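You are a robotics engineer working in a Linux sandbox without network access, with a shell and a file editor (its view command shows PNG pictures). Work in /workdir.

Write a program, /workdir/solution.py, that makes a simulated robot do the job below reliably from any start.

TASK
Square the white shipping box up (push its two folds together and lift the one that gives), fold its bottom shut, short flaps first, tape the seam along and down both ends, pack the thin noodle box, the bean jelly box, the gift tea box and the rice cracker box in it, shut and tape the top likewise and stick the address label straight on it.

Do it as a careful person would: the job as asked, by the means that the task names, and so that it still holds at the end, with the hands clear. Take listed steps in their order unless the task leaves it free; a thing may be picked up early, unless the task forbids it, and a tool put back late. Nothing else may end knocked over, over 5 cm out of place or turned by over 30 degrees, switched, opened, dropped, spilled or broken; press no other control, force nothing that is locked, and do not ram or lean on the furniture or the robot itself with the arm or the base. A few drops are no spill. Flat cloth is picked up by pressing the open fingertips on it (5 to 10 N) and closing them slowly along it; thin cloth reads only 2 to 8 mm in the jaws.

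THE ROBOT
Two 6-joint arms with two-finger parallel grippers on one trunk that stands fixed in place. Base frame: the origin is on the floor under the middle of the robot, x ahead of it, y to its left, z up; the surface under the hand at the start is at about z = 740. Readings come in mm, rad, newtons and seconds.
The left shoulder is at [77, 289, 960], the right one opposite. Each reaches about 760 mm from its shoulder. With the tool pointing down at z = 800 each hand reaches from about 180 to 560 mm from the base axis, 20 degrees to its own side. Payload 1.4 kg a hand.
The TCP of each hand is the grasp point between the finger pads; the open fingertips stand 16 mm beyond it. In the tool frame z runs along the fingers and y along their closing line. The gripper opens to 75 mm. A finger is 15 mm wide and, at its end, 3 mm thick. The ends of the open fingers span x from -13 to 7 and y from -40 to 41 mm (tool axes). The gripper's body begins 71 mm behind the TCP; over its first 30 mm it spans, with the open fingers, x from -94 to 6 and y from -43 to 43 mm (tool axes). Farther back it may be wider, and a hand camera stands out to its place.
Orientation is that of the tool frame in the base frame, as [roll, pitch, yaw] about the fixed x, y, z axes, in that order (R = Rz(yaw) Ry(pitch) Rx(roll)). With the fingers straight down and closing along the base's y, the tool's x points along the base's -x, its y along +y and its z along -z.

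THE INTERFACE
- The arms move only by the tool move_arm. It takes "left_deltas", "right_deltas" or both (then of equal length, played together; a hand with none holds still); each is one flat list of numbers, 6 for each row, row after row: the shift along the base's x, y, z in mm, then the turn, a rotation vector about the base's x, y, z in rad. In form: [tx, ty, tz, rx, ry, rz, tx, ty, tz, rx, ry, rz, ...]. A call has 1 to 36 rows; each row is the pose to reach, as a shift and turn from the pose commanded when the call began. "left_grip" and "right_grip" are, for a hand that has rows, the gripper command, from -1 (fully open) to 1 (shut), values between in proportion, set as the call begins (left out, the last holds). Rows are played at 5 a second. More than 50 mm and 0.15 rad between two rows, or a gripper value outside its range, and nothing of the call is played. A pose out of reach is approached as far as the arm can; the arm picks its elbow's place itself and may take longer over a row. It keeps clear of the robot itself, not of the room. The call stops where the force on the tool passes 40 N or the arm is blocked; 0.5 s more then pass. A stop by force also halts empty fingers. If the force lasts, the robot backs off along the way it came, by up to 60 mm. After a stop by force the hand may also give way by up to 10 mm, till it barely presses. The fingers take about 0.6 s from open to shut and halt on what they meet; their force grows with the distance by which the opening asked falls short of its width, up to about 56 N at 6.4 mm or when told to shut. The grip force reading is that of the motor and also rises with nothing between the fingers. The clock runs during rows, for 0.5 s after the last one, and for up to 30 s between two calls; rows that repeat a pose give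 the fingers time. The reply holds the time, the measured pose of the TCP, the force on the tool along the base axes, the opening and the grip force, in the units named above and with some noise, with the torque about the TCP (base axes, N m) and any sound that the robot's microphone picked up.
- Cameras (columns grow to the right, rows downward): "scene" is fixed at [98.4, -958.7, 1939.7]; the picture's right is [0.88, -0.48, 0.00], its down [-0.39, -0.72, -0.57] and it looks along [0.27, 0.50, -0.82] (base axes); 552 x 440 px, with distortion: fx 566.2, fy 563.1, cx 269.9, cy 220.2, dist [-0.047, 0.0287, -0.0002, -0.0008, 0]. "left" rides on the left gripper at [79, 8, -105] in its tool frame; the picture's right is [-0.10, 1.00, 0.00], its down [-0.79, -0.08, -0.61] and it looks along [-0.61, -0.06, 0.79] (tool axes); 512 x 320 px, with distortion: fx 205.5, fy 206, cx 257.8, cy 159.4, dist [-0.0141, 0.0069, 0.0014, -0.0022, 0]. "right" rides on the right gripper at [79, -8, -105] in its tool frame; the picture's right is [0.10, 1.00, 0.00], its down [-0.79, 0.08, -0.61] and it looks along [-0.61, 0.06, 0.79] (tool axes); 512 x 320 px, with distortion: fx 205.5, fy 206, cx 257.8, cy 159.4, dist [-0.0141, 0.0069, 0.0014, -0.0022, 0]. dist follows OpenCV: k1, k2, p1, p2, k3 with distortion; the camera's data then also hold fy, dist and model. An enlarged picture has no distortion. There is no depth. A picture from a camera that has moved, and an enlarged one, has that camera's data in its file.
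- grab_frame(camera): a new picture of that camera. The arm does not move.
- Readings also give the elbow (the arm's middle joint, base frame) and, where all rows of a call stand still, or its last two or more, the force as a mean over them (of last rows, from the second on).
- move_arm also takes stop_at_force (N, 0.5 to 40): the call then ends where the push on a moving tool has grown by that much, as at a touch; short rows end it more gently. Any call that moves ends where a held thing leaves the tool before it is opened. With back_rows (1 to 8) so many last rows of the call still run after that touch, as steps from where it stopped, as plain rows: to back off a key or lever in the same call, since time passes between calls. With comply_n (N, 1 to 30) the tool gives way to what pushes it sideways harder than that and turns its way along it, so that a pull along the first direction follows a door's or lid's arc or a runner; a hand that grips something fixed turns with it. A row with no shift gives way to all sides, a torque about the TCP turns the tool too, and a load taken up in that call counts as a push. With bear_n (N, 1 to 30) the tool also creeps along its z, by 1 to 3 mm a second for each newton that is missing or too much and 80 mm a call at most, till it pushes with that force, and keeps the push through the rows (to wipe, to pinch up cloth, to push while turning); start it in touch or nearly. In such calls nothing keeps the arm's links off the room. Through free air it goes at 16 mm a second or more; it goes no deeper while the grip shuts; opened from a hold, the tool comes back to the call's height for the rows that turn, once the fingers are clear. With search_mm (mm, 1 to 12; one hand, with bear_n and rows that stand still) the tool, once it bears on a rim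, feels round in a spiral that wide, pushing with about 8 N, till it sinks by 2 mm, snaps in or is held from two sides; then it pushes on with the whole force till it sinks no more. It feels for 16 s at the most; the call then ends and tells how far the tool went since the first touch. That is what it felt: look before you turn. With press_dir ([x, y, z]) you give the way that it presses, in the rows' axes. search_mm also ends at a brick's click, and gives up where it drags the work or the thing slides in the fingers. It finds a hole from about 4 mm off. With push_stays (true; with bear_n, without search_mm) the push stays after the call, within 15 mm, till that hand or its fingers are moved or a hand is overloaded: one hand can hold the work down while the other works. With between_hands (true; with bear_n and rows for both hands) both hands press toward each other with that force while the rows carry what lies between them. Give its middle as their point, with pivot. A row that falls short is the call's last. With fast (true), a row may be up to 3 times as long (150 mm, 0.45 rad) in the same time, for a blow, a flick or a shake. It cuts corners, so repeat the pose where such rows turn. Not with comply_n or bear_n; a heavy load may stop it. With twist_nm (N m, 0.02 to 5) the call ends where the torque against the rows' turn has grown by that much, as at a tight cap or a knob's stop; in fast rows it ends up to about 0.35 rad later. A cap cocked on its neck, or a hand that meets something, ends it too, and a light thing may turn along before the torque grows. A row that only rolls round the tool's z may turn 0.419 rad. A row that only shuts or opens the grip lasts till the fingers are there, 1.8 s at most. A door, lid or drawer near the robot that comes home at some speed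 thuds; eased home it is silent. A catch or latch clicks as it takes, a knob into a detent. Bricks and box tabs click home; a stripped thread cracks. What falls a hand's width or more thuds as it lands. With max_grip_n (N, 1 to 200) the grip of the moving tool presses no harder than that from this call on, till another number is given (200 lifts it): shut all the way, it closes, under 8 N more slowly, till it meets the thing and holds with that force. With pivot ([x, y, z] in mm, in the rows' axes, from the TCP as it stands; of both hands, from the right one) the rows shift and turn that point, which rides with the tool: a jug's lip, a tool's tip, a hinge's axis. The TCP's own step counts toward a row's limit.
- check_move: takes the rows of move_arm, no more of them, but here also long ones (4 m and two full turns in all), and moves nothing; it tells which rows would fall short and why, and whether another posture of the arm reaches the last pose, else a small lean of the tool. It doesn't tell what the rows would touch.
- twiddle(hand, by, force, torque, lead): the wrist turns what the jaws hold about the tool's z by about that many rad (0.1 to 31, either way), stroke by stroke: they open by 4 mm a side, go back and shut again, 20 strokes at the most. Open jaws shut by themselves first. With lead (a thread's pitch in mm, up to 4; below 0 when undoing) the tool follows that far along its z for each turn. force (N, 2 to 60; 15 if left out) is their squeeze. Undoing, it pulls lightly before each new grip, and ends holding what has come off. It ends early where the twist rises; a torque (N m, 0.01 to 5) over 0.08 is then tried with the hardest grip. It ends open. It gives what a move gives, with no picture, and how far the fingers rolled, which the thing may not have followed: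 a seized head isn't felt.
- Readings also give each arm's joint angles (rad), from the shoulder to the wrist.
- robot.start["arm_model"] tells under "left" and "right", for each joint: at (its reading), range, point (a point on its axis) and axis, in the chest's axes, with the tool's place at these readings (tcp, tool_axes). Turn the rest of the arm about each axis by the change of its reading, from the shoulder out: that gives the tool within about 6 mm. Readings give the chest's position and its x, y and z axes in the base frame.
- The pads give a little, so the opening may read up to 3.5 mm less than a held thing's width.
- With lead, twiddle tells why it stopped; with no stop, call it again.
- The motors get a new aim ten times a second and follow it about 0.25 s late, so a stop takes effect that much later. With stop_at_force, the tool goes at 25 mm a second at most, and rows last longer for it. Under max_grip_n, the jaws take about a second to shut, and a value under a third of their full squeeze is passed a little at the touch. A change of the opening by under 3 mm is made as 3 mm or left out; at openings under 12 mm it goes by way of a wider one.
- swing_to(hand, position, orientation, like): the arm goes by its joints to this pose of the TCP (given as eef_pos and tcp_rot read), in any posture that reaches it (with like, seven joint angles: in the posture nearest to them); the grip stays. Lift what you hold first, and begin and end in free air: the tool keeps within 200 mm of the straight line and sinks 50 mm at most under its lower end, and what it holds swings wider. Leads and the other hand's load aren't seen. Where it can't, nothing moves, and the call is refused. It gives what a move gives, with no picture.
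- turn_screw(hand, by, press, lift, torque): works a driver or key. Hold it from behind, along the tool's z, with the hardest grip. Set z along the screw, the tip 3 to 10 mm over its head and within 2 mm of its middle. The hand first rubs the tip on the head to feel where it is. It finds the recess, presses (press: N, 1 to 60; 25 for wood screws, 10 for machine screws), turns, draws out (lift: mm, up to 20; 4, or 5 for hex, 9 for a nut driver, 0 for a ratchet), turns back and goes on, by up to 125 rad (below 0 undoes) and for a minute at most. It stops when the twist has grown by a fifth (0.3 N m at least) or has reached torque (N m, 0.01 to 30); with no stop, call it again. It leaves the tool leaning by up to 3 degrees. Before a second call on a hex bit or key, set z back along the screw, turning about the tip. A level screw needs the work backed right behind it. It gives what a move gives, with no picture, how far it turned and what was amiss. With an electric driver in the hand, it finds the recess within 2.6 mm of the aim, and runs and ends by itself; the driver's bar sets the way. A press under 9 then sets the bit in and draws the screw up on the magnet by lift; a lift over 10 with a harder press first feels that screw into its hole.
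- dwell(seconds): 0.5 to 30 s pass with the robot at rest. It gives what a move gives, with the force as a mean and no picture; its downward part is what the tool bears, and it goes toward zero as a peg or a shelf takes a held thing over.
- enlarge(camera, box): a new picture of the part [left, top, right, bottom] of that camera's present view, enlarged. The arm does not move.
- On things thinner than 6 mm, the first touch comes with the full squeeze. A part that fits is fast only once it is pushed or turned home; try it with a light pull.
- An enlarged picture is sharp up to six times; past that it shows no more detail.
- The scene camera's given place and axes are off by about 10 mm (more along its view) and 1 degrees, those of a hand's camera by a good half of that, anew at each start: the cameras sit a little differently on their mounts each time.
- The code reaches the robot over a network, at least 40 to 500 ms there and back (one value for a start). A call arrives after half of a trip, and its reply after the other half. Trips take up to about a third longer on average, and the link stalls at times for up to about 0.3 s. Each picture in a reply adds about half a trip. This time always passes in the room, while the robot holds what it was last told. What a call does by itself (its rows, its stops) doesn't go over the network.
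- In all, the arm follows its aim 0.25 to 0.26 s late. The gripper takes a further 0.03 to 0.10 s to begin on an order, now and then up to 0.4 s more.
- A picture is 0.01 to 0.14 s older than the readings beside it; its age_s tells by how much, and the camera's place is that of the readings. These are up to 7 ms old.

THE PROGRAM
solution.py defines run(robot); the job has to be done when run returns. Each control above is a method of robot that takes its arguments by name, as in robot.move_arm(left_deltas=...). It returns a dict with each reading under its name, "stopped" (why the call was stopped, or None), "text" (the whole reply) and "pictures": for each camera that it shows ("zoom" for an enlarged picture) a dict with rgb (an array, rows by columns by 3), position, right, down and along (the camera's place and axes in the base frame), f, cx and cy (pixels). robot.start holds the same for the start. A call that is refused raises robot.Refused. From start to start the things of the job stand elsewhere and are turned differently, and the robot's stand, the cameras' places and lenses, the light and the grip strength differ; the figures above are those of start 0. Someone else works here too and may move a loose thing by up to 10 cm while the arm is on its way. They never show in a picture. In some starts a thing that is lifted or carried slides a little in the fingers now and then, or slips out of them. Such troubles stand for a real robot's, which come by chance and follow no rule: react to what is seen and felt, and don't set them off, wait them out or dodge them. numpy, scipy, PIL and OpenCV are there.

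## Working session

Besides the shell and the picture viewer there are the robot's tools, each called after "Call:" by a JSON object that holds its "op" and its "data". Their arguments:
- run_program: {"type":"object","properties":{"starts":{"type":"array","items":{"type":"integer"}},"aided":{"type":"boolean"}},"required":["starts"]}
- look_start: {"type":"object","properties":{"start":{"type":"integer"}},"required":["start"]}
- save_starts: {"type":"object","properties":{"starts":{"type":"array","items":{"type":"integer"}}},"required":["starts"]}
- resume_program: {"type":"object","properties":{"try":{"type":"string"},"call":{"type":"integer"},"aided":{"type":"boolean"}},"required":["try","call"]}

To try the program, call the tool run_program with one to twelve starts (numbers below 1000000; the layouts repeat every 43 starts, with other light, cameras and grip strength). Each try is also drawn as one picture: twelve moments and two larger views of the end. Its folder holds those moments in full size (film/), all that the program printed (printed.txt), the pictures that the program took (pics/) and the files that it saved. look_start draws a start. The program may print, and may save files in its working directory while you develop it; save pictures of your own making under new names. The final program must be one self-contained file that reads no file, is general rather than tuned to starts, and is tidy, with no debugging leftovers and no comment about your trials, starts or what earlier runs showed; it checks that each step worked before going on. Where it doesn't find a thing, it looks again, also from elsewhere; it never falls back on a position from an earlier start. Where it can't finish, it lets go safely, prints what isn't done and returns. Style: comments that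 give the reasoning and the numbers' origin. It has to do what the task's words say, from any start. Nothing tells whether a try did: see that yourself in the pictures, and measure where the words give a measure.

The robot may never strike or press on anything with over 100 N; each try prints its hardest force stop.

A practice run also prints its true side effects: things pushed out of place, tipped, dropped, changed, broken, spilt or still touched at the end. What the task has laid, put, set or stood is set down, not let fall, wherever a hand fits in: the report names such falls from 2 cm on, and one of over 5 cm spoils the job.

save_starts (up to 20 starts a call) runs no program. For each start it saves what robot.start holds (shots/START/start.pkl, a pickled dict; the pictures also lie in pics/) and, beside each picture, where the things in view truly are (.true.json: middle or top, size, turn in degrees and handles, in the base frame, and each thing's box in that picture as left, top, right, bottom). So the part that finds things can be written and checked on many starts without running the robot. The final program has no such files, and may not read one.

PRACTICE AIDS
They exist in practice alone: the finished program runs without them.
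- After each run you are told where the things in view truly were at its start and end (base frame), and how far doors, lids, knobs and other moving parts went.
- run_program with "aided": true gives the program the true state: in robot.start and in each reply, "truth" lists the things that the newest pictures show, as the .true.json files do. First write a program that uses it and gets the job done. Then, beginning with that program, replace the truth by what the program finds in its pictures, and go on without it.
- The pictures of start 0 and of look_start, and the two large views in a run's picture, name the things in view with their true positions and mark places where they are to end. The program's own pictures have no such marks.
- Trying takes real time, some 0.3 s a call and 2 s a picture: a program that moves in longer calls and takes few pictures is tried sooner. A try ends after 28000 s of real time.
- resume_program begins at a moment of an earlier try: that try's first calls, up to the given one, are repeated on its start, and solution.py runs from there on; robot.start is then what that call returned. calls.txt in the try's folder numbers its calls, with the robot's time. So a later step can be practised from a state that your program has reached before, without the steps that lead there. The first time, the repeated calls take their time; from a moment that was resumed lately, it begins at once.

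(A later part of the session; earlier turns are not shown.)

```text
start 48: the program ran to its end; ended at 1601 s after 861 calls; force stops 0; side effects: none; picture: runs/089_start48/film.png
truly, at the start (base frame, mm): thin noodle box middle [676.0, 191.0, 754.0], turned -104.0 degrees; white shipping box inside top [387.0, -211.0, 828.0], turned -91.0 degrees; bean jelly box middle [446.0, 11.0, 755.0], turned -48.0 degrees; gift tea box middle [560.0, 198.0, 760.0], turned -123.0 degrees; rice cracker box middle [419.0, 204.0, 760.0], turned 93.0 degrees; address label middle [641.0, 10.0, 815.0], turned -116.0 degrees; white shipping box left bottom flap middle [343.0, -174.0, 749.0], turned to 0.0 degrees (shut 90.0, open 0.0); white shipping box front bottom flap middle [338.0, -209.0, 742.0], turned to 0.0 degrees (shut 90.0, open 0.0); white shipping box left wall middle [433.0, -177.0, 749.0], turned to 2.0 degrees (shut 90.0, open 0.0); white shipping box left top flap middle [523.0, -179.0, 749.0], turned to 0.0 degrees (shut 90.0, open 0.0); white shipping box front top flap middle [526.0, -214.0, 742.0], turned to 0.0 degrees (shut 90.0, open 0.0); white shipping box back bottom flap middle [334.0, -379.0, 752.0], turned to 0.0 degrees (shut 90.0, open 0.0); white shipping box back wall middle [428.0, -381.0, 752.0], turned to 178.0 degrees (shut 90.0, open 0.0); white shipping box right bottom flap middle [337.0, -414.0, 745.0], turned to -0.0 degrees (shut 90.0, open 0.0); white shipping box right wall middle [427.0, -417.0, 745.0], turned to 2.0 degrees (shut 90.0, open 0.0); white shipping box back top flap middle [521.0, -384.0, 752.0], turned to 0.0 degrees (shut 90.0, open 0.0)
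truly, at the end (base frame, mm): white shipping box middle [426.0, -339.0, 792.0], turned 176.0 degrees; address label middle [442.0, -212.0, 845.0], turned -95.0 degrees; white shipping box front top flap middle [430.0, -296.0, 843.0], turned to 90.1 degrees (shut 90.0, open 0.0); blue tape gun middle [548.0, -681.0, 769.0], turned 4.0 degrees; white shipping box right top flap middle [354.0, -246.0, 839.0], turned to 89.8 degrees (shut 90.0, open 0.0); white shipping box left top flap middle [511.0, -258.0, 839.0], turned to 89.9 degrees (shut 90.0, open 0.0); white shipping box right wall middle [311.0, -243.0, 792.0], turned to 89.8 degrees (shut 90.0, open 0.0); white shipping box front bottom flap middle [430.0, -296.0, 742.0], turned to 90.0 degrees (shut 90.0, open 0.0); white shipping box back top flap middle [436.0, -209.0, 843.0], turned to 90.1 degrees (shut 90.0, open 0.0)
truly, parts that move: white shipping box left bottom flap turns from 90 (shut) to 0 (open) degrees: 0 at the start, 0 to 103.5 on the way, 89.7 at the end; white shipping box front bottom flap turns from 90 (shut) to 0 (open) degrees: 0 at the start, -0.2 to 90.3 on the way, 90 at the end; white shipping box left wall turns from 90 (shut) to 0 (open) degrees: 2 at the start, 2 to 135 on the way, 89.8 at the end; white shipping box left top flap turns from 90 (shut) to 0 (open) degrees: 0 at the start, 0 to 104 on the way, 89.9 at the end; white shipping box front top flap turns from 90 (shut) to 0 (open) degrees: 0 at the start, -1.3 to 90.3 on the way, 90.1 at the end; white shipping box back bottom flap turns from 90 (shut) to 0 (open) degrees: 0 at the start, 0 to 90.3 on the way, 90 at the end; white shipping box back wall turns from 90 (shut) to 0 (open) degrees: 178 at the start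, 45 to 178 on the way, 90.2 at the end; white shipping box right bottom flap turns from 90 (shut) to 0 (open) degrees: -0 at the start, -0 to 102.5 on the way, 89.7 at the end

start 62: the program ran to its end; ended at 1840 s after 907 calls; force stops 0; side effects: none; picture: runs/089_start62/film.png
truly, at the start (base frame, mm): white shipping box middle [493.0, -170.0, 742.0], turned -84.0 degrees; thin noodle box middle [644.0, 245.0, 754.0], turned 74.0 degrees; white shipping box inside top [449.0, -174.0, 828.0], turned -84.0 degrees; bean jelly box middle [520.0, 67.0, 755.0], turned 77.0 degrees; gift tea box middle [355.0, 114.0, 760.0], turned 8.0 degrees; rice cracker box middle [431.0, 331.0, 760.0], turned 100.0 degrees; address label middle [607.0, 39.0, 815.0], turned -87.0 degrees; white shipping box left bottom flap middle [400.0, -144.0, 749.0], turned to 0.0 degrees (shut 90.0, open 0.0); white shipping box front bottom flap middle [400.0, -179.0, 742.0], turned to 0.0 degrees (shut 90.0, open 0.0); white shipping box left wall middle [490.0, -135.0, 749.0], turned to 2.0 degrees (shut 90.0, open 0.0); white shipping box left top flap middle [579.0, -126.0, 749.0], turned to 0.0 degrees (shut 90.0, open 0.0); white shipping box back bottom flap middle [416.0, -348.0, 752.0], turned to 0.0 degrees (shut 90.0, open 0.0); white shipping box front top flap middle [586.0, -161.0, 742.0], turned to 0.0 degrees (shut 90.0, open 0.0); white shipping box back wall middle [510.0, -339.0, 752.0], turned to 178.0 degrees (shut 90.0, open 0.0); white shipping box right bottom flap middle [424.0, -383.0, 745.0], turned to -0.0 degrees (shut 90.0, open 0.0); label feeder middle [633.0, 40.0, 777.0], turned -87.0 degrees
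truly, at the end (base frame, mm): white shipping box middle [400.0, -323.0, 792.0], turned 175.0 degrees; address label middle [411.0, -193.0, 845.0], turned -94.0 degrees; blue tape gun middle [484.0, -636.0, 769.0], turned 29.0 degrees; white shipping box front top flap middle [403.0, -280.0, 843.0], turned to 90.1 degrees (shut 90.0, open 0.0); white shipping box right top flap middle [328.0, -230.0, 839.0], turned to 89.9 degrees (shut 90.0, open 0.0); white shipping box left top flap middle [485.0, -243.0, 839.0], turned to 89.9 degrees (shut 90.0, open 0.0); white shipping box front bottom flap middle [403.0, -280.0, 742.0], turned to 90.0 degrees (shut 90.0, open 0.0); white shipping box back top flap middle [409.0, -193.0, 843.0], turned to 90.1 degrees (shut 90.0, open 0.0); white shipping box right wall middle [285.0, -226.0, 792.0], turned to 89.5 degrees (shut 90.0, open 0.0); white shipping box left wall middle [528.0, -246.0, 792.0], turned to 89.5 degrees (shut 90.0, open 0.0)
truly, parts that move: white shipping box left bottom flap turns from 90 (shut) to 0 (open) degrees: 0 at the start, 0 to 97.3 on the way, 89.9 at the end; white shipping box front bottom flap turns from 90 (shut) to 0 (open) degrees: 0 at the start, 0 to 90.3 on the way, 90 at the end; white shipping box left wall turns from 90 (shut) to 0 (open) degrees: 2 at the start, 2 to 135 on the way, 89.5 at the end; white shipping box left top flap turns from 90 (shut) to 0 (open) degrees: 0 at the start, 0 to 103.8 on the way, 89.9 at the end; white shipping box back bottom flap turns from 90 (shut) to 0 (open) degrees: 0 at the start, -0.2 to 90.3 on the way, 90 at the end; white shipping box front top flap turns from 90 (shut) to 0 (open) degrees: 0 at the start, -0.8 to 90.3 on the way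, 90.1 at the end; white shipping box back wall turns from 90 (shut) to 0 (open) degrees: 178 at the start, 45 to 178 on the way, 90.5 at the end; white shipping box right bottom flap turns from 90 (shut) to 0 (open) degrees: -0 at the start, -0.3 to 106.1 on the way, 89.7 at the end
Trouble with packing: stopped in row 5 (right hand): the held thing left the tool; the commanded pose is now the measured one
Trouble with taping the top: stopped in row 8 (right hand): the held thing left the tool; the commanded pose is now the measured one

start 95: the program ran to its end; ended at 1749 s after 758 calls; force stops 0; side effects: none; picture: runs/089_start95/film.png
truly, at the start (base frame, mm): white shipping box middle [409.0, -275.0, 742.0], turned -59.0 degrees; thin noodle box middle [551.0, 170.0, 754.0], turned -151.0 degrees; white shipping box inside top [370.0, -297.0, 828.0], turned -59.0 degrees; bean jelly box middle [376.0, -35.0, 755.0], turned -1.0 degrees; gift tea box middle [414.0, 69.0, 760.0], turned -98.0 degrees; rice cracker box middle [425.0, 187.0, 760.0], turned 93.0 degrees; address label middle [575.0, 29.0, 815.0], turned -121.0 degrees; white shipping box left bottom flap middle [313.0, -291.0, 749.0], turned to 0.0 degrees (shut 90.0, open 0.0); white shipping box left wall middle [391.0, -244.0, 749.0], turned to 2.0 degrees (shut 90.0, open 0.0); white shipping box front bottom flap middle [328.0, -323.0, 742.0], turned to 0.0 degrees (shut 90.0, open 0.0); white shipping box left top flap middle [468.0, -198.0, 749.0], turned to 0.0 degrees (shut 90.0, open 0.0); white shipping box front top flap middle [489.0, -226.0, 742.0], turned to 0.0 degrees (shut 90.0, open 0.0); white shipping box back bottom flap middle [415.0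, -469.0, 752.0], turned to 0.0 degrees (shut 90.0, open 0.0); white shipping box back wall middle [496.0, -420.0, 752.0], turned to 178.0 degrees (shut 90.0, open 0.0); label feeder middle [597.0, 16.0, 777.0], turned -121.0 degrees; white shipping box back top flap middle [576.0, -372.0, 752.0], turned to 0.0 degrees (shut 90.0, open 0.0)
truly, at the end (base frame, mm): white shipping box middle [319.0, -270.0, 792.0], turned 91.0 degrees; gift tea box middle [387.0, -255.0, 767.0], turned 89.0 degrees; rice cracker box middle [370.0, -267.0, 807.0], turned 91.0 degrees; address label middle [575.0, 29.0, 815.0], turned -121.0 degrees; white shipping box left top flap middle [407.0, -387.0, 882.0], turned to 1.1 degrees (shut 90.0, open 0.0); white shipping box left wall middle [407.0, -388.0, 792.0], turned to 87.8 degrees (shut 90.0, open 0.0); blue tape gun middle [300.0, -719.0, 769.0], turned 3.0 degrees; white shipping box front top flap middle [318.0, -271.0, 886.0], turned to -1.0 degrees (shut 90.0, open 0.0); white shipping box back top flap middle [493.0, -262.0, 886.0], turned to -1.4 degrees (shut 90.0, open 0.0); white shipping box left bottom flap middle [405.0, -345.0, 745.0], turned to 89.8 degrees (shut 90.0, open 0.0); white shipping box back wall middle [492.0, -262.0, 792.0], turned to 92.2 degrees (shut 90.0, open 0.0); white shipping box front bottom flap middle [362.0, -270.0, 742.0], turned to 90.1 degrees (shut 90.0, open 0.0)
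truly, parts that move: white shipping box left bottom flap turns from 90 (shut) to 0 (open) degrees: 0 at the start, 0 to 96 on the way, 89.8 at the end; white shipping box left wall turns from 90 (shut) to 0 (open) degrees: 2 at the start, 2 to 135 on the way, 87.8 at the end; white shipping box front bottom flap turns from 90 (shut) to 0 (open) degrees: 0 at the start, 0 to 90.3 on the way, 90.1 at the end; white shipping box left top flap turns from 90 (shut) to 0 (open) degrees: 0 at the start, 0 to 3.7 on the way, 1.1 at the end; white shipping box front top flap turns from 90 (shut) to 0 (open) degrees: 0 at the start, -1.1 to 1.9 on the way, -1 at the end; white shipping box back bottom flap turns from 90 (shut) to 0 (open) degrees: 0 at the start, -0.9 to 90.3 on the way, 90.1 at the end; white shipping box back wall turns from 90 (shut) to 0 (open) degrees: 178 at the start, 45 to 178 on the way, 92.2 at the end; white shipping box back top flap turns from 90 (shut) to 0 (open) degrees: 0 at the start, -2.6 to 2.7 on the way, -1.4 at the end
Trouble with packing: stopped in row 1 (right hand): the arm was blocked (forearm on something outside); the commanded pose is now the measured one
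Trouble with packing: the hands do not get at the gift tea box
Trouble with packing: the hands do not get at the gift tea box
Trouble with packing: the hands do not get at the gift tea box

start 70: the program ran to its end; ended at 1760 s after 891 calls; force stops 0; side effects: none; picture: runs/089_start70/film.png
truly, at the start (base frame, mm): white shipping box middle [446.0, -229.0, 742.0], turned -84.0 degrees; thin noodle box middle [533.0, 174.0, 754.0], turned -180.0 degrees; white shipping box inside top [402.0, -234.0, 828.0], turned -84.0 degrees; bean jelly box middle [495.0, -1.0, 755.0], turned 79.0 degrees; gift tea box middle [352.0, -48.0, 760.0], turned -18.0 degrees; rice cracker box middle [384.0, 136.0, 760.0], turned 26.0 degrees; address label middle [592.0, -13.0, 815.0], turned -80.0 degrees; white shipping box left bottom flap middle [353.0, -204.0, 749.0], turned to 0.0 degrees (shut 90.0, open 0.0); white shipping box front bottom flap middle [353.0, -239.0, 742.0], turned to 0.0 degrees (shut 90.0, open 0.0); white shipping box left wall middle [442.0, -194.0, 749.0], turned to 2.0 degrees (shut 90.0, open 0.0); white shipping box back bottom flap middle [371.0, -408.0, 752.0], turned to 0.0 degrees (shut 90.0, open 0.0); white shipping box left top flap middle [532.0, -184.0, 749.0], turned to 0.0 degrees (shut 90.0, open 0.0); white shipping box front top flap middle [539.0, -219.0, 742.0], turned to 0.0 degrees (shut 90.0, open 0.0); white shipping box back wall middle [464.0, -398.0, 752.0], turned to 178.0 degrees (shut 90.0, open 0.0); white shipping box back top flap middle [558.0, -388.0, 752.0], turned to 0.0 degrees (shut 90.0, open 0.0); label feeder middle [618.0, -9.0, 777.0], turned -80.0 degrees
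truly, at the end (base frame, mm): white shipping box middle [421.0, -359.0, 792.0], turned 177.0 degrees; address label middle [427.0, -233.0, 845.0], turned -91.0 degrees; white shipping box front top flap middle [423.0, -316.0, 843.0], turned to 90.1 degrees (shut 90.0, open 0.0); blue tape gun middle [463.0, -717.0, 769.0], turned -8.0 degrees; white shipping box right top flap middle [346.0, -269.0, 839.0], turned to 89.8 degrees (shut 90.0, open 0.0); white shipping box left top flap middle [503.0, -276.0, 839.0], turned to 89.8 degrees (shut 90.0, open 0.0); white shipping box right wall middle [303.0, -267.0, 792.0], turned to 89.8 degrees (shut 90.0, open 0.0); white shipping box back top flap middle [426.0, -229.0, 843.0], turned to 90.1 degrees (shut 90.0, open 0.0); white shipping box front bottom flap middle [423.0, -316.0, 742.0], turned to 90.0 degrees (shut 90.0, open 0.0); white shipping box left wall middle [546.0, -278.0, 792.0], turned to 89.8 degrees (shut 90.0, open 0.0)
truly, parts that move: white shipping box left bottom flap turns from 90 (shut) to 0 (open) degrees: 0 at the start, 0 to 95.8 on the way, 89.7 at the end; white shipping box front bottom flap turns from 90 (shut) to 0 (open) degrees: 0 at the start, -0.1 to 90.3 on the way, 90 at the end; white shipping box left wall turns from 90 (shut) to 0 (open) degrees: 2 at the start, 2 to 135 on the way, 89.8 at the end; white shipping box back bottom flap turns from 90 (shut) to 0 (open) degrees: 0 at the start, 0 to 90.3 on the way, 90 at the end; white shipping box left top flap turns from 90 (shut) to 0 (open) degrees: 0 at the start, 0 to 103.9 on the way, 89.8 at the end; white shipping box front top flap turns from 90 (shut) to 0 (open) degrees: 0 at the start, 0 to 90.3 on the way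, 90.1 at the end; white shipping box back wall turns from 90 (shut) to 0 (open) degrees: 178 at the start, 45 to 178 on the way, 90.2 at the end; white shipping box back top flap turns from 90 (shut) to 0 (open) degrees: 0 at the start, -6 to 90.3 on the way, 90.1 at the end
Trouble with packing: stopped in row 1 (left hand): the held thing left the tool; the commanded pose is now the measured one
Trouble with taping the top: stopped in row 5 (right hand): the held thing left the tool; the commanded pose is now the measured one

start 49: the program ran to its end; ended at 1574 s after 770 calls; force stops 0; side effects: none; picture: runs/089_start49/film.png
truly, at the start (base frame, mm): white shipping box middle [429.0, -125.0, 742.0], turned -85.0 degrees; thin noodle box middle [547.0, 296.0, 754.0], turned -35.0 degrees; white shipping box inside top [385.0, -130.0, 828.0], turned -85.0 degrees; bean jelly box middle [497.0, 115.0, 755.0], turned -96.0 degrees; gift tea box middle [378.0, 176.0, 760.0], turned -133.0 degrees; rice cracker box middle [403.0, 304.0, 760.0], turned -33.0 degrees; address label middle [593.0, 104.0, 815.0], turned -96.0 degrees; white shipping box left bottom flap middle [337.0, -99.0, 749.0], turned to 0.0 degrees (shut 90.0, open 0.0); white shipping box front bottom flap middle [336.0, -134.0, 742.0], turned to 0.0 degrees (shut 90.0, open 0.0); white shipping box left wall middle [426.0, -90.0, 749.0], turned to 2.0 degrees (shut 90.0, open 0.0); white shipping box back bottom flap middle [352.0, -303.0, 752.0], turned to 0.0 degrees (shut 90.0, open 0.0); white shipping box back wall middle [445.0, -295.0, 752.0], turned to 178.0 degrees (shut 90.0, open 0.0); white shipping box left top flap middle [516.0, -82.0,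 749.0], turned to 0.0 degrees (shut 90.0, open 0.0); white shipping box right bottom flap middle [359.0, -338.0, 745.0], turned to -0.0 degrees (shut 90.0, open 0.0); white shipping box front top flap middle [523.0, -117.0, 742.0], turned to 0.0 degrees (shut 90.0, open 0.0); white shipping box right wall middle [449.0, -330.0, 745.0], turned to 2.0 degrees (shut 90.0, open 0.0)
truly, at the end (base frame, mm): white shipping box middle [397.0, -321.0, 792.0], turned 176.0 degrees; address label middle [404.0, -195.0, 845.0], turned -94.0 degrees; blue tape gun middle [490.0, -532.0, 769.0], turned -7.0 degrees; white shipping box front top flap middle [399.0, -278.0, 843.0], turned to 90.1 degrees (shut 90.0, open 0.0); white shipping box right top flap middle [323.0, -229.0, 839.0], turned to 89.8 degrees (shut 90.0, open 0.0); white shipping box left top flap middle [480.0, -240.0, 839.0], turned to 89.8 degrees (shut 90.0, open 0.0); white shipping box front bottom flap middle [399.0, -278.0, 742.0], turned to 90.0 degrees (shut 90.0, open 0.0); white shipping box right wall middle [280.0, -226.0, 792.0], turned to 89.5 degrees (shut 90.0, open 0.0); white shipping box back top flap middle [404.0, -191.0, 843.0], turned to 90.1 degrees (shut 90.0, open 0.0); white shipping box left wall middle [523.0, -242.0, 792.0], turned to 89.5 degrees (shut 90.0, open 0.0)
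truly, parts that move: white shipping box left bottom flap turns from 90 (shut) to 0 (open) degrees: 0 at the start, 0 to 95.5 on the way, 89.7 at the end; white shipping box front bottom flap turns from 90 (shut) to 0 (open) degrees: 0 at the start, -0.5 to 90.3 on the way, 90 at the end; white shipping box left wall turns from 90 (shut) to 0 (open) degrees: 2 at the start, 2 to 135 on the way, 89.5 at the end; white shipping box back bottom flap turns from 90 (shut) to 0 (open) degrees: 0 at the start, 0 to 90.3 on the way, 90 at the end; white shipping box back wall turns from 90 (shut) to 0 (open) degrees: 178 at the start, 45 to 178 on the way, 90.5 at the end; white shipping box left top flap turns from 90 (shut) to 0 (open) degrees: 0 at the start, 0 to 104.2 on the way, 89.8 at the end; white shipping box right bottom flap turns from 90 (shut) to 0 (open) degrees: -0 at the start, -0 to 105.5 on the way, 89.7 at the end; white shipping box front top flap turns from 90 (shut) to 0 (open) degrees: 0 at the start, -1.3 to 90.3 on the way, 90.1 at the end

start 45: the program ran to its end; ended at 1510 s after 826 calls; force stops 0; side effects: none; picture: runs/089_start45/film.png
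truly, at the start (base frame, mm): white shipping box middle [353.0, -236.0, 742.0], turned -79.0 degrees; thin noodle box middle [529.0, 124.0, 754.0], turned 3.0 degrees; white shipping box inside top [310.0, -244.0, 828.0], turned -79.0 degrees; bean jelly box middle [408.0, 23.0, 755.0], turned -171.0 degrees; gift tea box middle [516.0, 228.0, 760.0], turned 176.0 degrees; rice cracker box middle [364.0, 233.0, 760.0], turned -177.0 degrees; address label middle [554.0, 1.0, 815.0], turned -76.0 degrees; white shipping box left wall middle [347.0, -202.0, 749.0], turned to 2.0 degrees (shut 90.0, open 0.0); white shipping box left bottom flap middle [259.0, -218.0, 749.0], turned to 0.0 degrees (shut 90.0, open 0.0); white shipping box left top flap middle [435.0, -185.0, 749.0], turned to 0.0 degrees (shut 90.0, open 0.0); white shipping box front bottom flap middle [261.0, -253.0, 742.0], turned to 0.0 degrees (shut 90.0, open 0.0); white shipping box front top flap middle [446.0, -219.0, 742.0], turned to 0.0 degrees (shut 90.0, open 0.0); white shipping box back wall middle [385.0, -403.0, 752.0], turned to 178.0 degrees (shut 90.0, open 0.0); white shipping box back bottom flap middle [293.0, -420.0, 752.0], turned to 0.0 degrees (shut 90.0, open 0.0); white shipping box back top flap middle [477.0, -386.0, 752.0], turned to 0.0 degrees (shut 90.0, open 0.0); white shipping box right wall middle [391.0, -438.0, 745.0], turned to 2.0 degrees (shut 90.0, open 0.0)
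truly, at the end (base frame, mm): white shipping box middle [404.0, -318.0, 792.0], turned 177.0 degrees; address label middle [410.0, -190.0, 845.0], turned -92.0 degrees; blue tape gun middle [447.0, -623.0, 769.0], turned 4.0 degrees; white shipping box front top flap middle [406.0, -275.0, 843.0], turned to 90.1 degrees (shut 90.0, open 0.0); white shipping box right top flap middle [329.0, -227.0, 839.0], turned to 89.8 degrees (shut 90.0, open 0.0); white shipping box left top flap middle [487.0, -235.0, 839.0], turned to 89.8 degrees (shut 90.0, open 0.0); white shipping box front bottom flap middle [406.0, -275.0, 742.0], turned to 90.0 degrees (shut 90.0, open 0.0); white shipping box right wall middle [286.0, -225.0, 792.0], turned to 89.6 degrees (shut 90.0, open 0.0); white shipping box back top flap middle [410.0, -187.0, 843.0], turned to 90.1 degrees (shut 90.0, open 0.0); white shipping box left wall middle [530.0, -237.0, 792.0], turned to 89.6 degrees (shut 90.0, open 0.0)
truly, parts that move: white shipping box left wall turns from 90 (shut) to 0 (open) degrees: 2 at the start, 2 to 135 on the way, 89.6 at the end; white shipping box left bottom flap turns from 90 (shut) to 0 (open) degrees: 0 at the start, 0 to 104.2 on the way, 89.7 at the end; white shipping box left top flap turns from 90 (shut) to 0 (open) degrees: 0 at the start, 0 to 104 on the way, 89.8 at the end; white shipping box front bottom flap turns from 90 (shut) to 0 (open) degrees: 0 at the start, -0.7 to 90.3 on the way, 90 at the end; white shipping box front top flap turns from 90 (shut) to 0 (open) degrees: 0 at the start, -0.7 to 90.3 on the way, 90.1 at the end; white shipping box back wall turns from 90 (shut) to 0 (open) degrees: 178 at the start, 45 to 178 on the way, 90.4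 at the end; white shipping box back bottom flap turns from 90 (shut) to 0 (open) degrees: 0 at the start, 0 to 90.3 on the way, 90 at the end; white shipping box back top flap turns from 90 (shut) to 0 (open) degrees: 0 at the start, -3.8 to 90.3 on the way, 90.1 at the end

start 58: the program ran to its end; ended at 1441 s after 758 calls; force stops 0; side effects: none; picture: runs/089_start58/film.png
truly, at the start (base frame, mm): white shipping box middle [366.0, -122.0, 742.0], turned -72.0 degrees; thin noodle box middle [613.0, 292.0, 754.0], turned -110.0 degrees; white shipping box inside top [323.0, -135.0, 828.0], turned -72.0 degrees; bean jelly box middle [473.0, 97.0, 755.0], turned 0.0 degrees; gift tea box middle [441.0, 201.0, 760.0], turned -29.0 degrees; rice cracker box middle [332.0, 335.0, 760.0], turned -109.0 degrees; address label middle [632.0, 54.0, 815.0], turned -66.0 degrees; white shipping box left bottom flap middle [270.0, -116.0, 749.0], turned to 0.0 degrees (shut 90.0, open 0.0); white shipping box left wall middle [355.0, -88.0, 749.0], turned to 2.0 degrees (shut 90.0, open 0.0); white shipping box front bottom flap middle [277.0, -150.0, 742.0], turned to 0.0 degrees (shut 90.0, open 0.0); white shipping box left top flap middle [441.0, -61.0, 749.0], turned to 0.0 degrees (shut 90.0, open 0.0); white shipping box front top flap middle [455.0, -93.0, 742.0], turned to 0.0 degrees (shut 90.0, open 0.0); white shipping box back bottom flap middle [328.0, -312.0, 752.0], turned to 0.0 degrees (shut 90.0, open 0.0); white shipping box back wall middle [417.0, -284.0, 752.0], turned to 178.0 degrees (shut 90.0, open 0.0); white shipping box right bottom flap middle [342.0, -344.0, 745.0], turned to -0.0 degrees (shut 90.0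, open 0.0); white shipping box right wall middle [428.0, -317.0, 745.0], turned to 2.0 degrees (shut 90.0, open 0.0)
truly, at the end (base frame, mm): white shipping box middle [391.0, -327.0, 792.0], turned 174.0 degrees; address label middle [405.0, -198.0, 845.0], turned -95.0 degrees; blue tape gun middle [446.0, -502.0, 769.0], turned 2.0 degrees; white shipping box front top flap middle [395.0, -284.0, 843.0], turned to 90.1 degrees (shut 90.0, open 0.0); white shipping box right top flap middle [321.0, -233.0, 839.0], turned to 89.9 degrees (shut 90.0, open 0.0); white shipping box left top flap middle [478.0, -248.0, 839.0], turned to 89.9 degrees (shut 90.0, open 0.0); white shipping box front bottom flap middle [395.0, -284.0, 742.0], turned to 90.0 degrees (shut 90.0, open 0.0); white shipping box back top flap middle [403.0, -197.0, 843.0], turned to 90.1 degrees (shut 90.0, open 0.0); white shipping box right wall middle [278.0, -229.0, 792.0], turned to 89.9 degrees (shut 90.0, open 0.0); white shipping box left wall middle [521.0, -252.0, 792.0], turned to 89.9 degrees (shut 90.0, open 0.0)
truly, parts that move: white shipping box left bottom flap turns from 90 (shut) to 0 (open) degrees: 0 at the start, 0 to 96.3 on the way, 89.7 at the end; white shipping box left wall turns from 90 (shut) to 0 (open) degrees: 2 at the start, 2 to 135 on the way, 89.9 at the end; white shipping box front bottom flap turns from 90 (shut) to 0 (open) degrees: 0 at the start, -0.3 to 90.3 on the way, 90 at the end; white shipping box left top flap turns from 90 (shut) to 0 (open) degrees: 0 at the start, 0 to 104.1 on the way, 89.9 at the end; white shipping box front top flap turns from 90 (shut) to 0 (open) degrees: 0 at the start, -0.9 to 90.3 on the way, 90.1 at the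 end; white shipping box back bottom flap turns from 90 (shut) to 0 (open) degrees: 0 at the start, -0.6 to 90.3 on the way, 90 at the end; white shipping box back wall turns from 90 (shut) to 0 (open) degrees: 178 at the start, 45 to 178 on the way, 90.1 at the end; white shipping box right bottom flap turns from 90 (shut) to 0 (open) degrees: -0 at the start, -0 to 108.2 on the way, 89.7 at the end

start 46: the program ran to its end; ended at 1806 s after 947 calls; force stops 0; side effects: none; picture: runs/089_start46/film.png
truly, at the start (base frame, mm): white shipping box middle [363.0, -130.0, 742.0], turned -87.0 degrees; thin noodle box middle [514.0, 259.0, 754.0], turned -147.0 degrees; white shipping box inside top [319.0, -133.0, 828.0], turned -87.0 degrees; bean jelly box middle [308.0, 61.0, 755.0], turned 8.0 degrees; gift tea box middle [341.0, 178.0, 760.0], turned 3.0 degrees; rice cracker box middle [289.0, 296.0, 760.0], turned -120.0 degrees; address label middle [529.0, 90.0, 815.0], turned -110.0 degrees; white shipping box left bottom flap middle [271.0, -100.0, 749.0], turned to 0.0 degrees (shut 90.0, open 0.0); white shipping box front bottom flap middle [269.0, -136.0, 742.0], turned to 0.0 degrees (shut 90.0, open 0.0); white shipping box left wall middle [361.0, -95.0, 749.0], turned to 2.0 degrees (shut 90.0, open 0.0); white shipping box left top flap middle [451.0, -90.0, 749.0], turned to 0.0 degrees (shut 90.0, open 0.0); white shipping box back bottom flap middle [280.0, -305.0, 752.0], turned to 0.0 degrees (shut 90.0, open 0.0); white shipping box front top flap middle [457.0, -124.0, 742.0], turned to 0.0 degrees (shut 90.0, open 0.0); white shipping box back wall middle [373.0, -300.0, 752.0], turned to 178.0 degrees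 (shut 90.0, open 0.0); white shipping box right bottom flap middle [286.0, -340.0, 745.0], turned to -0.0 degrees (shut 90.0, open 0.0); white shipping box right wall middle [375.0, -335.0, 745.0], turned to 2.0 degrees (shut 90.0, open 0.0)
truly, at the end (base frame, mm): white shipping box middle [406.0, -321.0, 792.0], turned 175.0 degrees; address label middle [416.0, -194.0, 845.0], turned -95.0 degrees; blue tape gun middle [474.0, -497.0, 769.0], turned 30.0 degrees; white shipping box front top flap middle [409.0, -278.0, 843.0], turned to 90.1 degrees (shut 90.0, open 0.0); white shipping box right top flap middle [334.0, -228.0, 839.0], turned to 89.9 degrees (shut 90.0, open 0.0); white shipping box left top flap middle [491.0, -241.0, 839.0], turned to 89.9 degrees (shut 90.0, open 0.0); white shipping box front bottom flap middle [409.0, -278.0, 742.0], turned to 90.0 degrees (shut 90.0, open 0.0); white shipping box right wall middle [291.0, -224.0, 792.0], turned to 89.8 degrees (shut 90.0, open 0.0); white shipping box back top flap middle [416.0, -191.0, 843.0], turned to 90.1 degrees (shut 90.0, open 0.0); white shipping box left wall middle [534.0, -244.0, 792.0], turned to 89.8 degrees (shut 90.0, open 0.0)
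truly, parts that move: white shipping box left bottom flap turns from 90 (shut) to 0 (open) degrees: 0 at the start, 0 to 94.3 on the way, 89.7 at the end; white shipping box front bottom flap turns from 90 (shut) to 0 (open) degrees: 0 at the start, 0 to 90.3 on the way, 90 at the end; white shipping box left wall turns from 90 (shut) to 0 (open) degrees: 2 at the start, 2 to 135 on the way, 89.8 at the end; white shipping box left top flap turns from 90 (shut) to 0 (open) degrees: 0 at the start, 0 to 104 on the way, 89.9 at the end; white shipping box back bottom flap turns from 90 (shut) to 0 (open) degrees: 0 at the start, -0.5 to 90.3 on the way, 90 at the end; white shipping box front top flap turns from 90 (shut) to 0 (open) degrees: 0 at the start, -5.7 to 90.3 on the way, 90.1 at the end; white shipping box back wall turns from 90 (shut) to 0 (open) degrees: 178 at the start, 45 to 178 on the way, 90.2 at the end; white shipping box right bottom flap turns from 90 (shut) to 0 (open) degrees: -0 at the start, -0 to 106.5 on the way, 89.7 at the end
Trouble with taping the bottom: stopped in row 5 (right hand): the held thing left the tool; the commanded pose is now the measured one
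Trouble with packing: stopped in row 4 (right hand): the held thing left the tool; the commanded pose is now the measured one

start 56: the program ran to its end; ended at 1385 s after 752 calls; force stops 0; side effects: none; picture: runs/089_start56/film.png
truly, at the start (base frame, mm): white shipping box middle [394.0, -205.0, 742.0], turned -109.0 degrees; thin noodle box middle [533.0, 170.0, 754.0], turned -4.0 degrees; white shipping box inside top [352.0, -191.0, 828.0], turned -109.0 degrees; bean jelly box middle [396.0, 6.0, 755.0], turned -1.0 degrees; gift tea box middle [306.0, 94.0, 760.0], turned -30.0 degrees; rice cracker box middle [291.0, 202.0, 760.0], turned -14.0 degrees; address label middle [527.0, 42.0, 815.0], turned -77.0 degrees; white shipping box left bottom flap middle [320.0, -143.0, 749.0], turned to 0.0 degrees (shut 90.0, open 0.0); white shipping box front bottom flap middle [305.0, -175.0, 742.0], turned to 0.0 degrees (shut 90.0, open 0.0); white shipping box left wall middle [405.0, -172.0, 749.0], turned to 2.0 degrees (shut 90.0, open 0.0); white shipping box back bottom flap middle [250.0, -335.0, 752.0], turned to 0.0 degrees (shut 90.0, open 0.0); white shipping box left top flap middle [490.0, -201.0, 749.0], turned to 0.0 degrees (shut 90.0, open 0.0); white shipping box front top flap middle [482.0, -236.0, 742.0], turned to 0.0 degrees (shut 90.0, open 0.0); white shipping box back wall middle [339.0, -366.0, 752.0], turned to 178.0 degrees (shut 90.0, open 0.0); white shipping box right bottom flap middle [242.0, -370.0, 745.0], turned to -0.0 degrees (shut 90.0, open 0.0); white shipping box right wall middle [327.0, -399.0, 745.0], turned to 2.0 degrees (shut 90.0, open 0.0)
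truly, at the end (base frame, mm): white shipping box middle [409.0, -362.0, 792.0], turned 177.0 degrees; address label middle [418.0, -235.0, 845.0], turned -93.0 degrees; blue tape gun middle [432.0, -606.0, 769.0], turned -3.0 degrees; white shipping box front top flap middle [411.0, -319.0, 843.0], turned to 90.1 degrees (shut 90.0, open 0.0); white shipping box right top flap middle [334.0, -271.0, 839.0], turned to 89.9 degrees (shut 90.0, open 0.0); white shipping box left top flap middle [491.0, -280.0, 839.0], turned to 89.9 degrees (shut 90.0, open 0.0); white shipping box back top flap middle [415.0, -232.0, 843.0], turned to 90.1 degrees (shut 90.0, open 0.0); white shipping box right wall middle [291.0, -269.0, 792.0], turned to 89.6 degrees (shut 90.0, open 0.0); white shipping box front bottom flap middle [411.0, -319.0, 742.0], turned to 90.0 degrees (shut 90.0, open 0.0); white shipping box left wall middle [534.0, -282.0, 792.0], turned to 89.6 degrees (shut 90.0, open 0.0); white shipping box back wall middle [417.0, -188.0, 792.0], turned to 90.4 degrees (shut 90.0, open 0.0)
truly, parts that move: white shipping box left bottom flap turns from 90 (shut) to 0 (open) degrees: 0 at the start, 0 to 100.2 on the way, 89.7 at the end; white shipping box front bottom flap turns from 90 (shut) to 0 (open) degrees: 0 at the start, -0.4 to 90.3 on the way, 90 at the end; white shipping box left wall turns from 90 (shut) to 0 (open) degrees: 2 at the start, 2 to 135 on the way, 89.6 at the end; white shipping box back bottom flap turns from 90 (shut) to 0 (open) degrees: 0 at the start, 0 to 90.3 on the way, 90 at the end; white shipping box left top flap turns from 90 (shut) to 0 (open) degrees: 0 at the start, 0 to 103.7 on the way, 89.9 at the end; white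 shipping box front top flap turns from 90 (shut) to 0 (open) degrees: 0 at the start, -0.5 to 90.3 on the way, 90.1 at the end; white shipping box back wall turns from 90 (shut) to 0 (open) degrees: 178 at the start, 45 to 178 on the way, 90.4 at the end; white shipping box right bottom flap turns from 90 (shut) to 0 (open) degrees: -0 at the start, -0 to 105.3 on the way, 89.7 at the end
```

```bash
cd /workdir; grep -a -n -A40 'checkpoint.*s8' runs/089_start109/log.txt | cut -c1-210 | head -70; echo; tail -30 runs/089_start109/moves.txt | cut -c1-220
```

```text
439 826.6 look_aside:120 l tip=[ 374.6  322.3 1159.7] d=[-2.7  0.6 -2.8] F=[-1.4  0.6 -1.6] g=0.0 
441 829.1 look_aside:120 l tip=[ 484.4  192.9 1035.2] d=[0.1 1.8 2.1] F=[-1.1  0.4 -1.5] g=0.0 
443 831.4 rest:67 l tip=[ 325.   349.7 1100.8] d=[ 0.4  0.4 -0. ] F=[ 1.6 -0.5  2.2] g=0.0 
444 833.6 look_aside:120 r tip=[ 398.1 -460.3 1227.4] d=[-1.2 -2.3  0.9] F=[-0.4 -0.9 -0.6] g=0.0 
446 837.6 look_aside:120 r tip=[ 390.5 -653.8 1057.1] d=[-0.8  2.6 -1.3] F=[0.2 0.5 0.1] g=0.0 
448 841.3 rest:67 r tip=[ 373.9 -560.1 1046.9] d=[ 1.  -0.6  0.2] F=[ 1.6 -4.8  3.2] g=0.0 
452 851.8 rest:67 l tip=[ 324.6  350.2 1100.2] d=[ 0.1  0.6 -0.5] F=[0.9 0.6 0.6] g=0.0 r tip=[ 373.4 -560.7 1046.9] d=[ 0.6 -0.8 -0. ] F=[ 0.4 -0.6  0.7] g=0.0 
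455 857.0 rest:67 l tip=[ 324.6  350.2 1100.2] d=[ 0.1  0.3 -0.5] F=[ 0.6 -0.5  0.3] g=0.0 r tip=[ 373.4 -560.7 1046.9] d=[ 0.6 -0.8 -0. ] F=[ 0.4 -0.9  1.3] g=0.0 
458 859.2 look_aside:120 l tip=[ 375.3  322.2 1161. ] d=[-2.   0.1 -1.3] F=[ 1.8 -0.8  3.8] g=0.0 
460 861.7 look_aside:120 l tip=[ 484.4  192.2 1035.2] d=[-0.2  0.9  2.6] F=[-2.4 -0.5 -1.4] g=0.0 
462 864.0 rest:67 l tip=[ 327.4  348.4 1100.9] d=[ 2.6 -1.7 -0. ] F=[0.9 0.1 1.7] g=0.0 
463 866.2 look_aside:120 r tip=[ 397.3 -457.2 1224.7] d=[-1.8  0.5 -0.8] F=[-0.1 -1.5  0.9] g=0.0 
465 870.1 look_aside:120 r tip=[ 390.  -653.7 1059.8] d=[-1.7  3.1  1.7] F=[-2.3  2.4 -1.6] g=0.0 
467 873.8 rest:67 r tip=[ 373.6 -562.3 1046.6] d=[ 0.6 -1.8 -0. ] F=[ 0.  -1.2  1.4] g=0.0 
470 886.9 rest:67 l tip=[ 327.2  348.3 1100.2] d=[ 2.4 -1.5 -0.6] F=[ 1.  -0.5  1. ] g=0.0 r tip=[ 373.4 -561.8 1046.7] d=[ 0.3 -1.7 -0.1] F=[ 0.9 -0.6 -0.2] g=0.0 
473 889.0 look_aside:120 l tip=[ 375.5  322.1 1161.3] d=[-1.6  0.1 -1.7] F=[-0.6  0.9 -1.6] g=0.0 
475 891.5 look_aside:120 l tip=[ 483.6  191.9 1033.3] d=[-0.3  0.9  0.3] F=[-0.3 -0.3  0.5] g=0.0 
477 893.8 rest:67 l tip=[ 325.1  350.6 1103.5] d=[0.6 0.6 3. ] F=[ 0.4 -0.5  1.2] g=0.0 
478 896.0 look_aside:120 r tip=[ 400.4 -460.1 1221.6] d=[ 0.9 -2.  -3.8] F=[-0.1 -0.6 -1.1] g=0.0 
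480 899.9 look_aside:120 r tip=[ 391.9 -652.3 1059.8] d=[0.3 4.4 1.4] F=[-2.6  1.9 -2.1] g=0.0 
482 903.6 rest:67 r tip=[ 374.9 -560.4 1048.2] d=[ 1.6 -0.6  0.9] F=[ 0.9 -1.4  1. ] g=0.0 
486 914.9 rest:67 l tip=[ 324.8  350.6 1103.1] d=[-0.   1.1  2. ] F=[0.6 0.  1.3] g=0.0 r tip=[ 374.6 -560.1 1047.5] d=[ 1.4 -0.5  0.8] F=[ 0.5 -2.1  0.4] g=0.0 
489 920.2 rest:67 l tip=[ 324.7  350.6 1102.8] d=[-0.1  1.1  1.9] F=[0.7 0.1 0.6] g=0.0 r tip=[ 374.6 -560.1 1047.5] d=[ 1.3 -0.4  0.8] F=[ 0.5 -1.2  1.1] g=0.0 
492 922.2 look_aside:120 l tip=[ 376.9  322.8 1160.3] d=[-0.6  1.4 -2.3] F=[-0.5  0.9 -2.1] g=0.0 
494 924.7 look_aside:120 l tip=[ 482.7  191.3 1035. ] d=[-1.6 -0.   1.9] F=[-2.8  0.7 -1.1] g=0.0 
496 927.0 rest:67 l tip=[ 324.7  347.1 1102.1] d=[-0.1 -2.8  1.3] F=[ 0.3 -0.2  1.9] g=0.0 
497 929.2 look_aside:120 r tip=[ 398.7 -457.4 1223.5] d=[-0.4  0.5 -2.9] F=[ 0.3 -1.6  0.5] g=0.0 
499 933.1 look_aside:120 r tip=[ 390.4 -654.7 1060.5] d=[-0.5  2.5  2.1] F=[-1.2  1.4 -0.7] g=0.0 
501 936.9 rest:67 r tip=[ 376.  -561.3 1045.1] d=[ 3.1 -1.6 -0.9] F=[ 0.4 -0.7  0.5] g=0.0 
504 947.7 rest:67 l tip=[ 324.5  347.1 1101.4] d=[-0.3 -2.7  0.9] F=[ 0.5 -0.1  0.4] g=0.0 r tip=[ 376.1 -560.9 1045. ] d=[ 2.8 -1.4 -1.1] F=[ 1.4 -1.5  1.6] g=0.0 
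```

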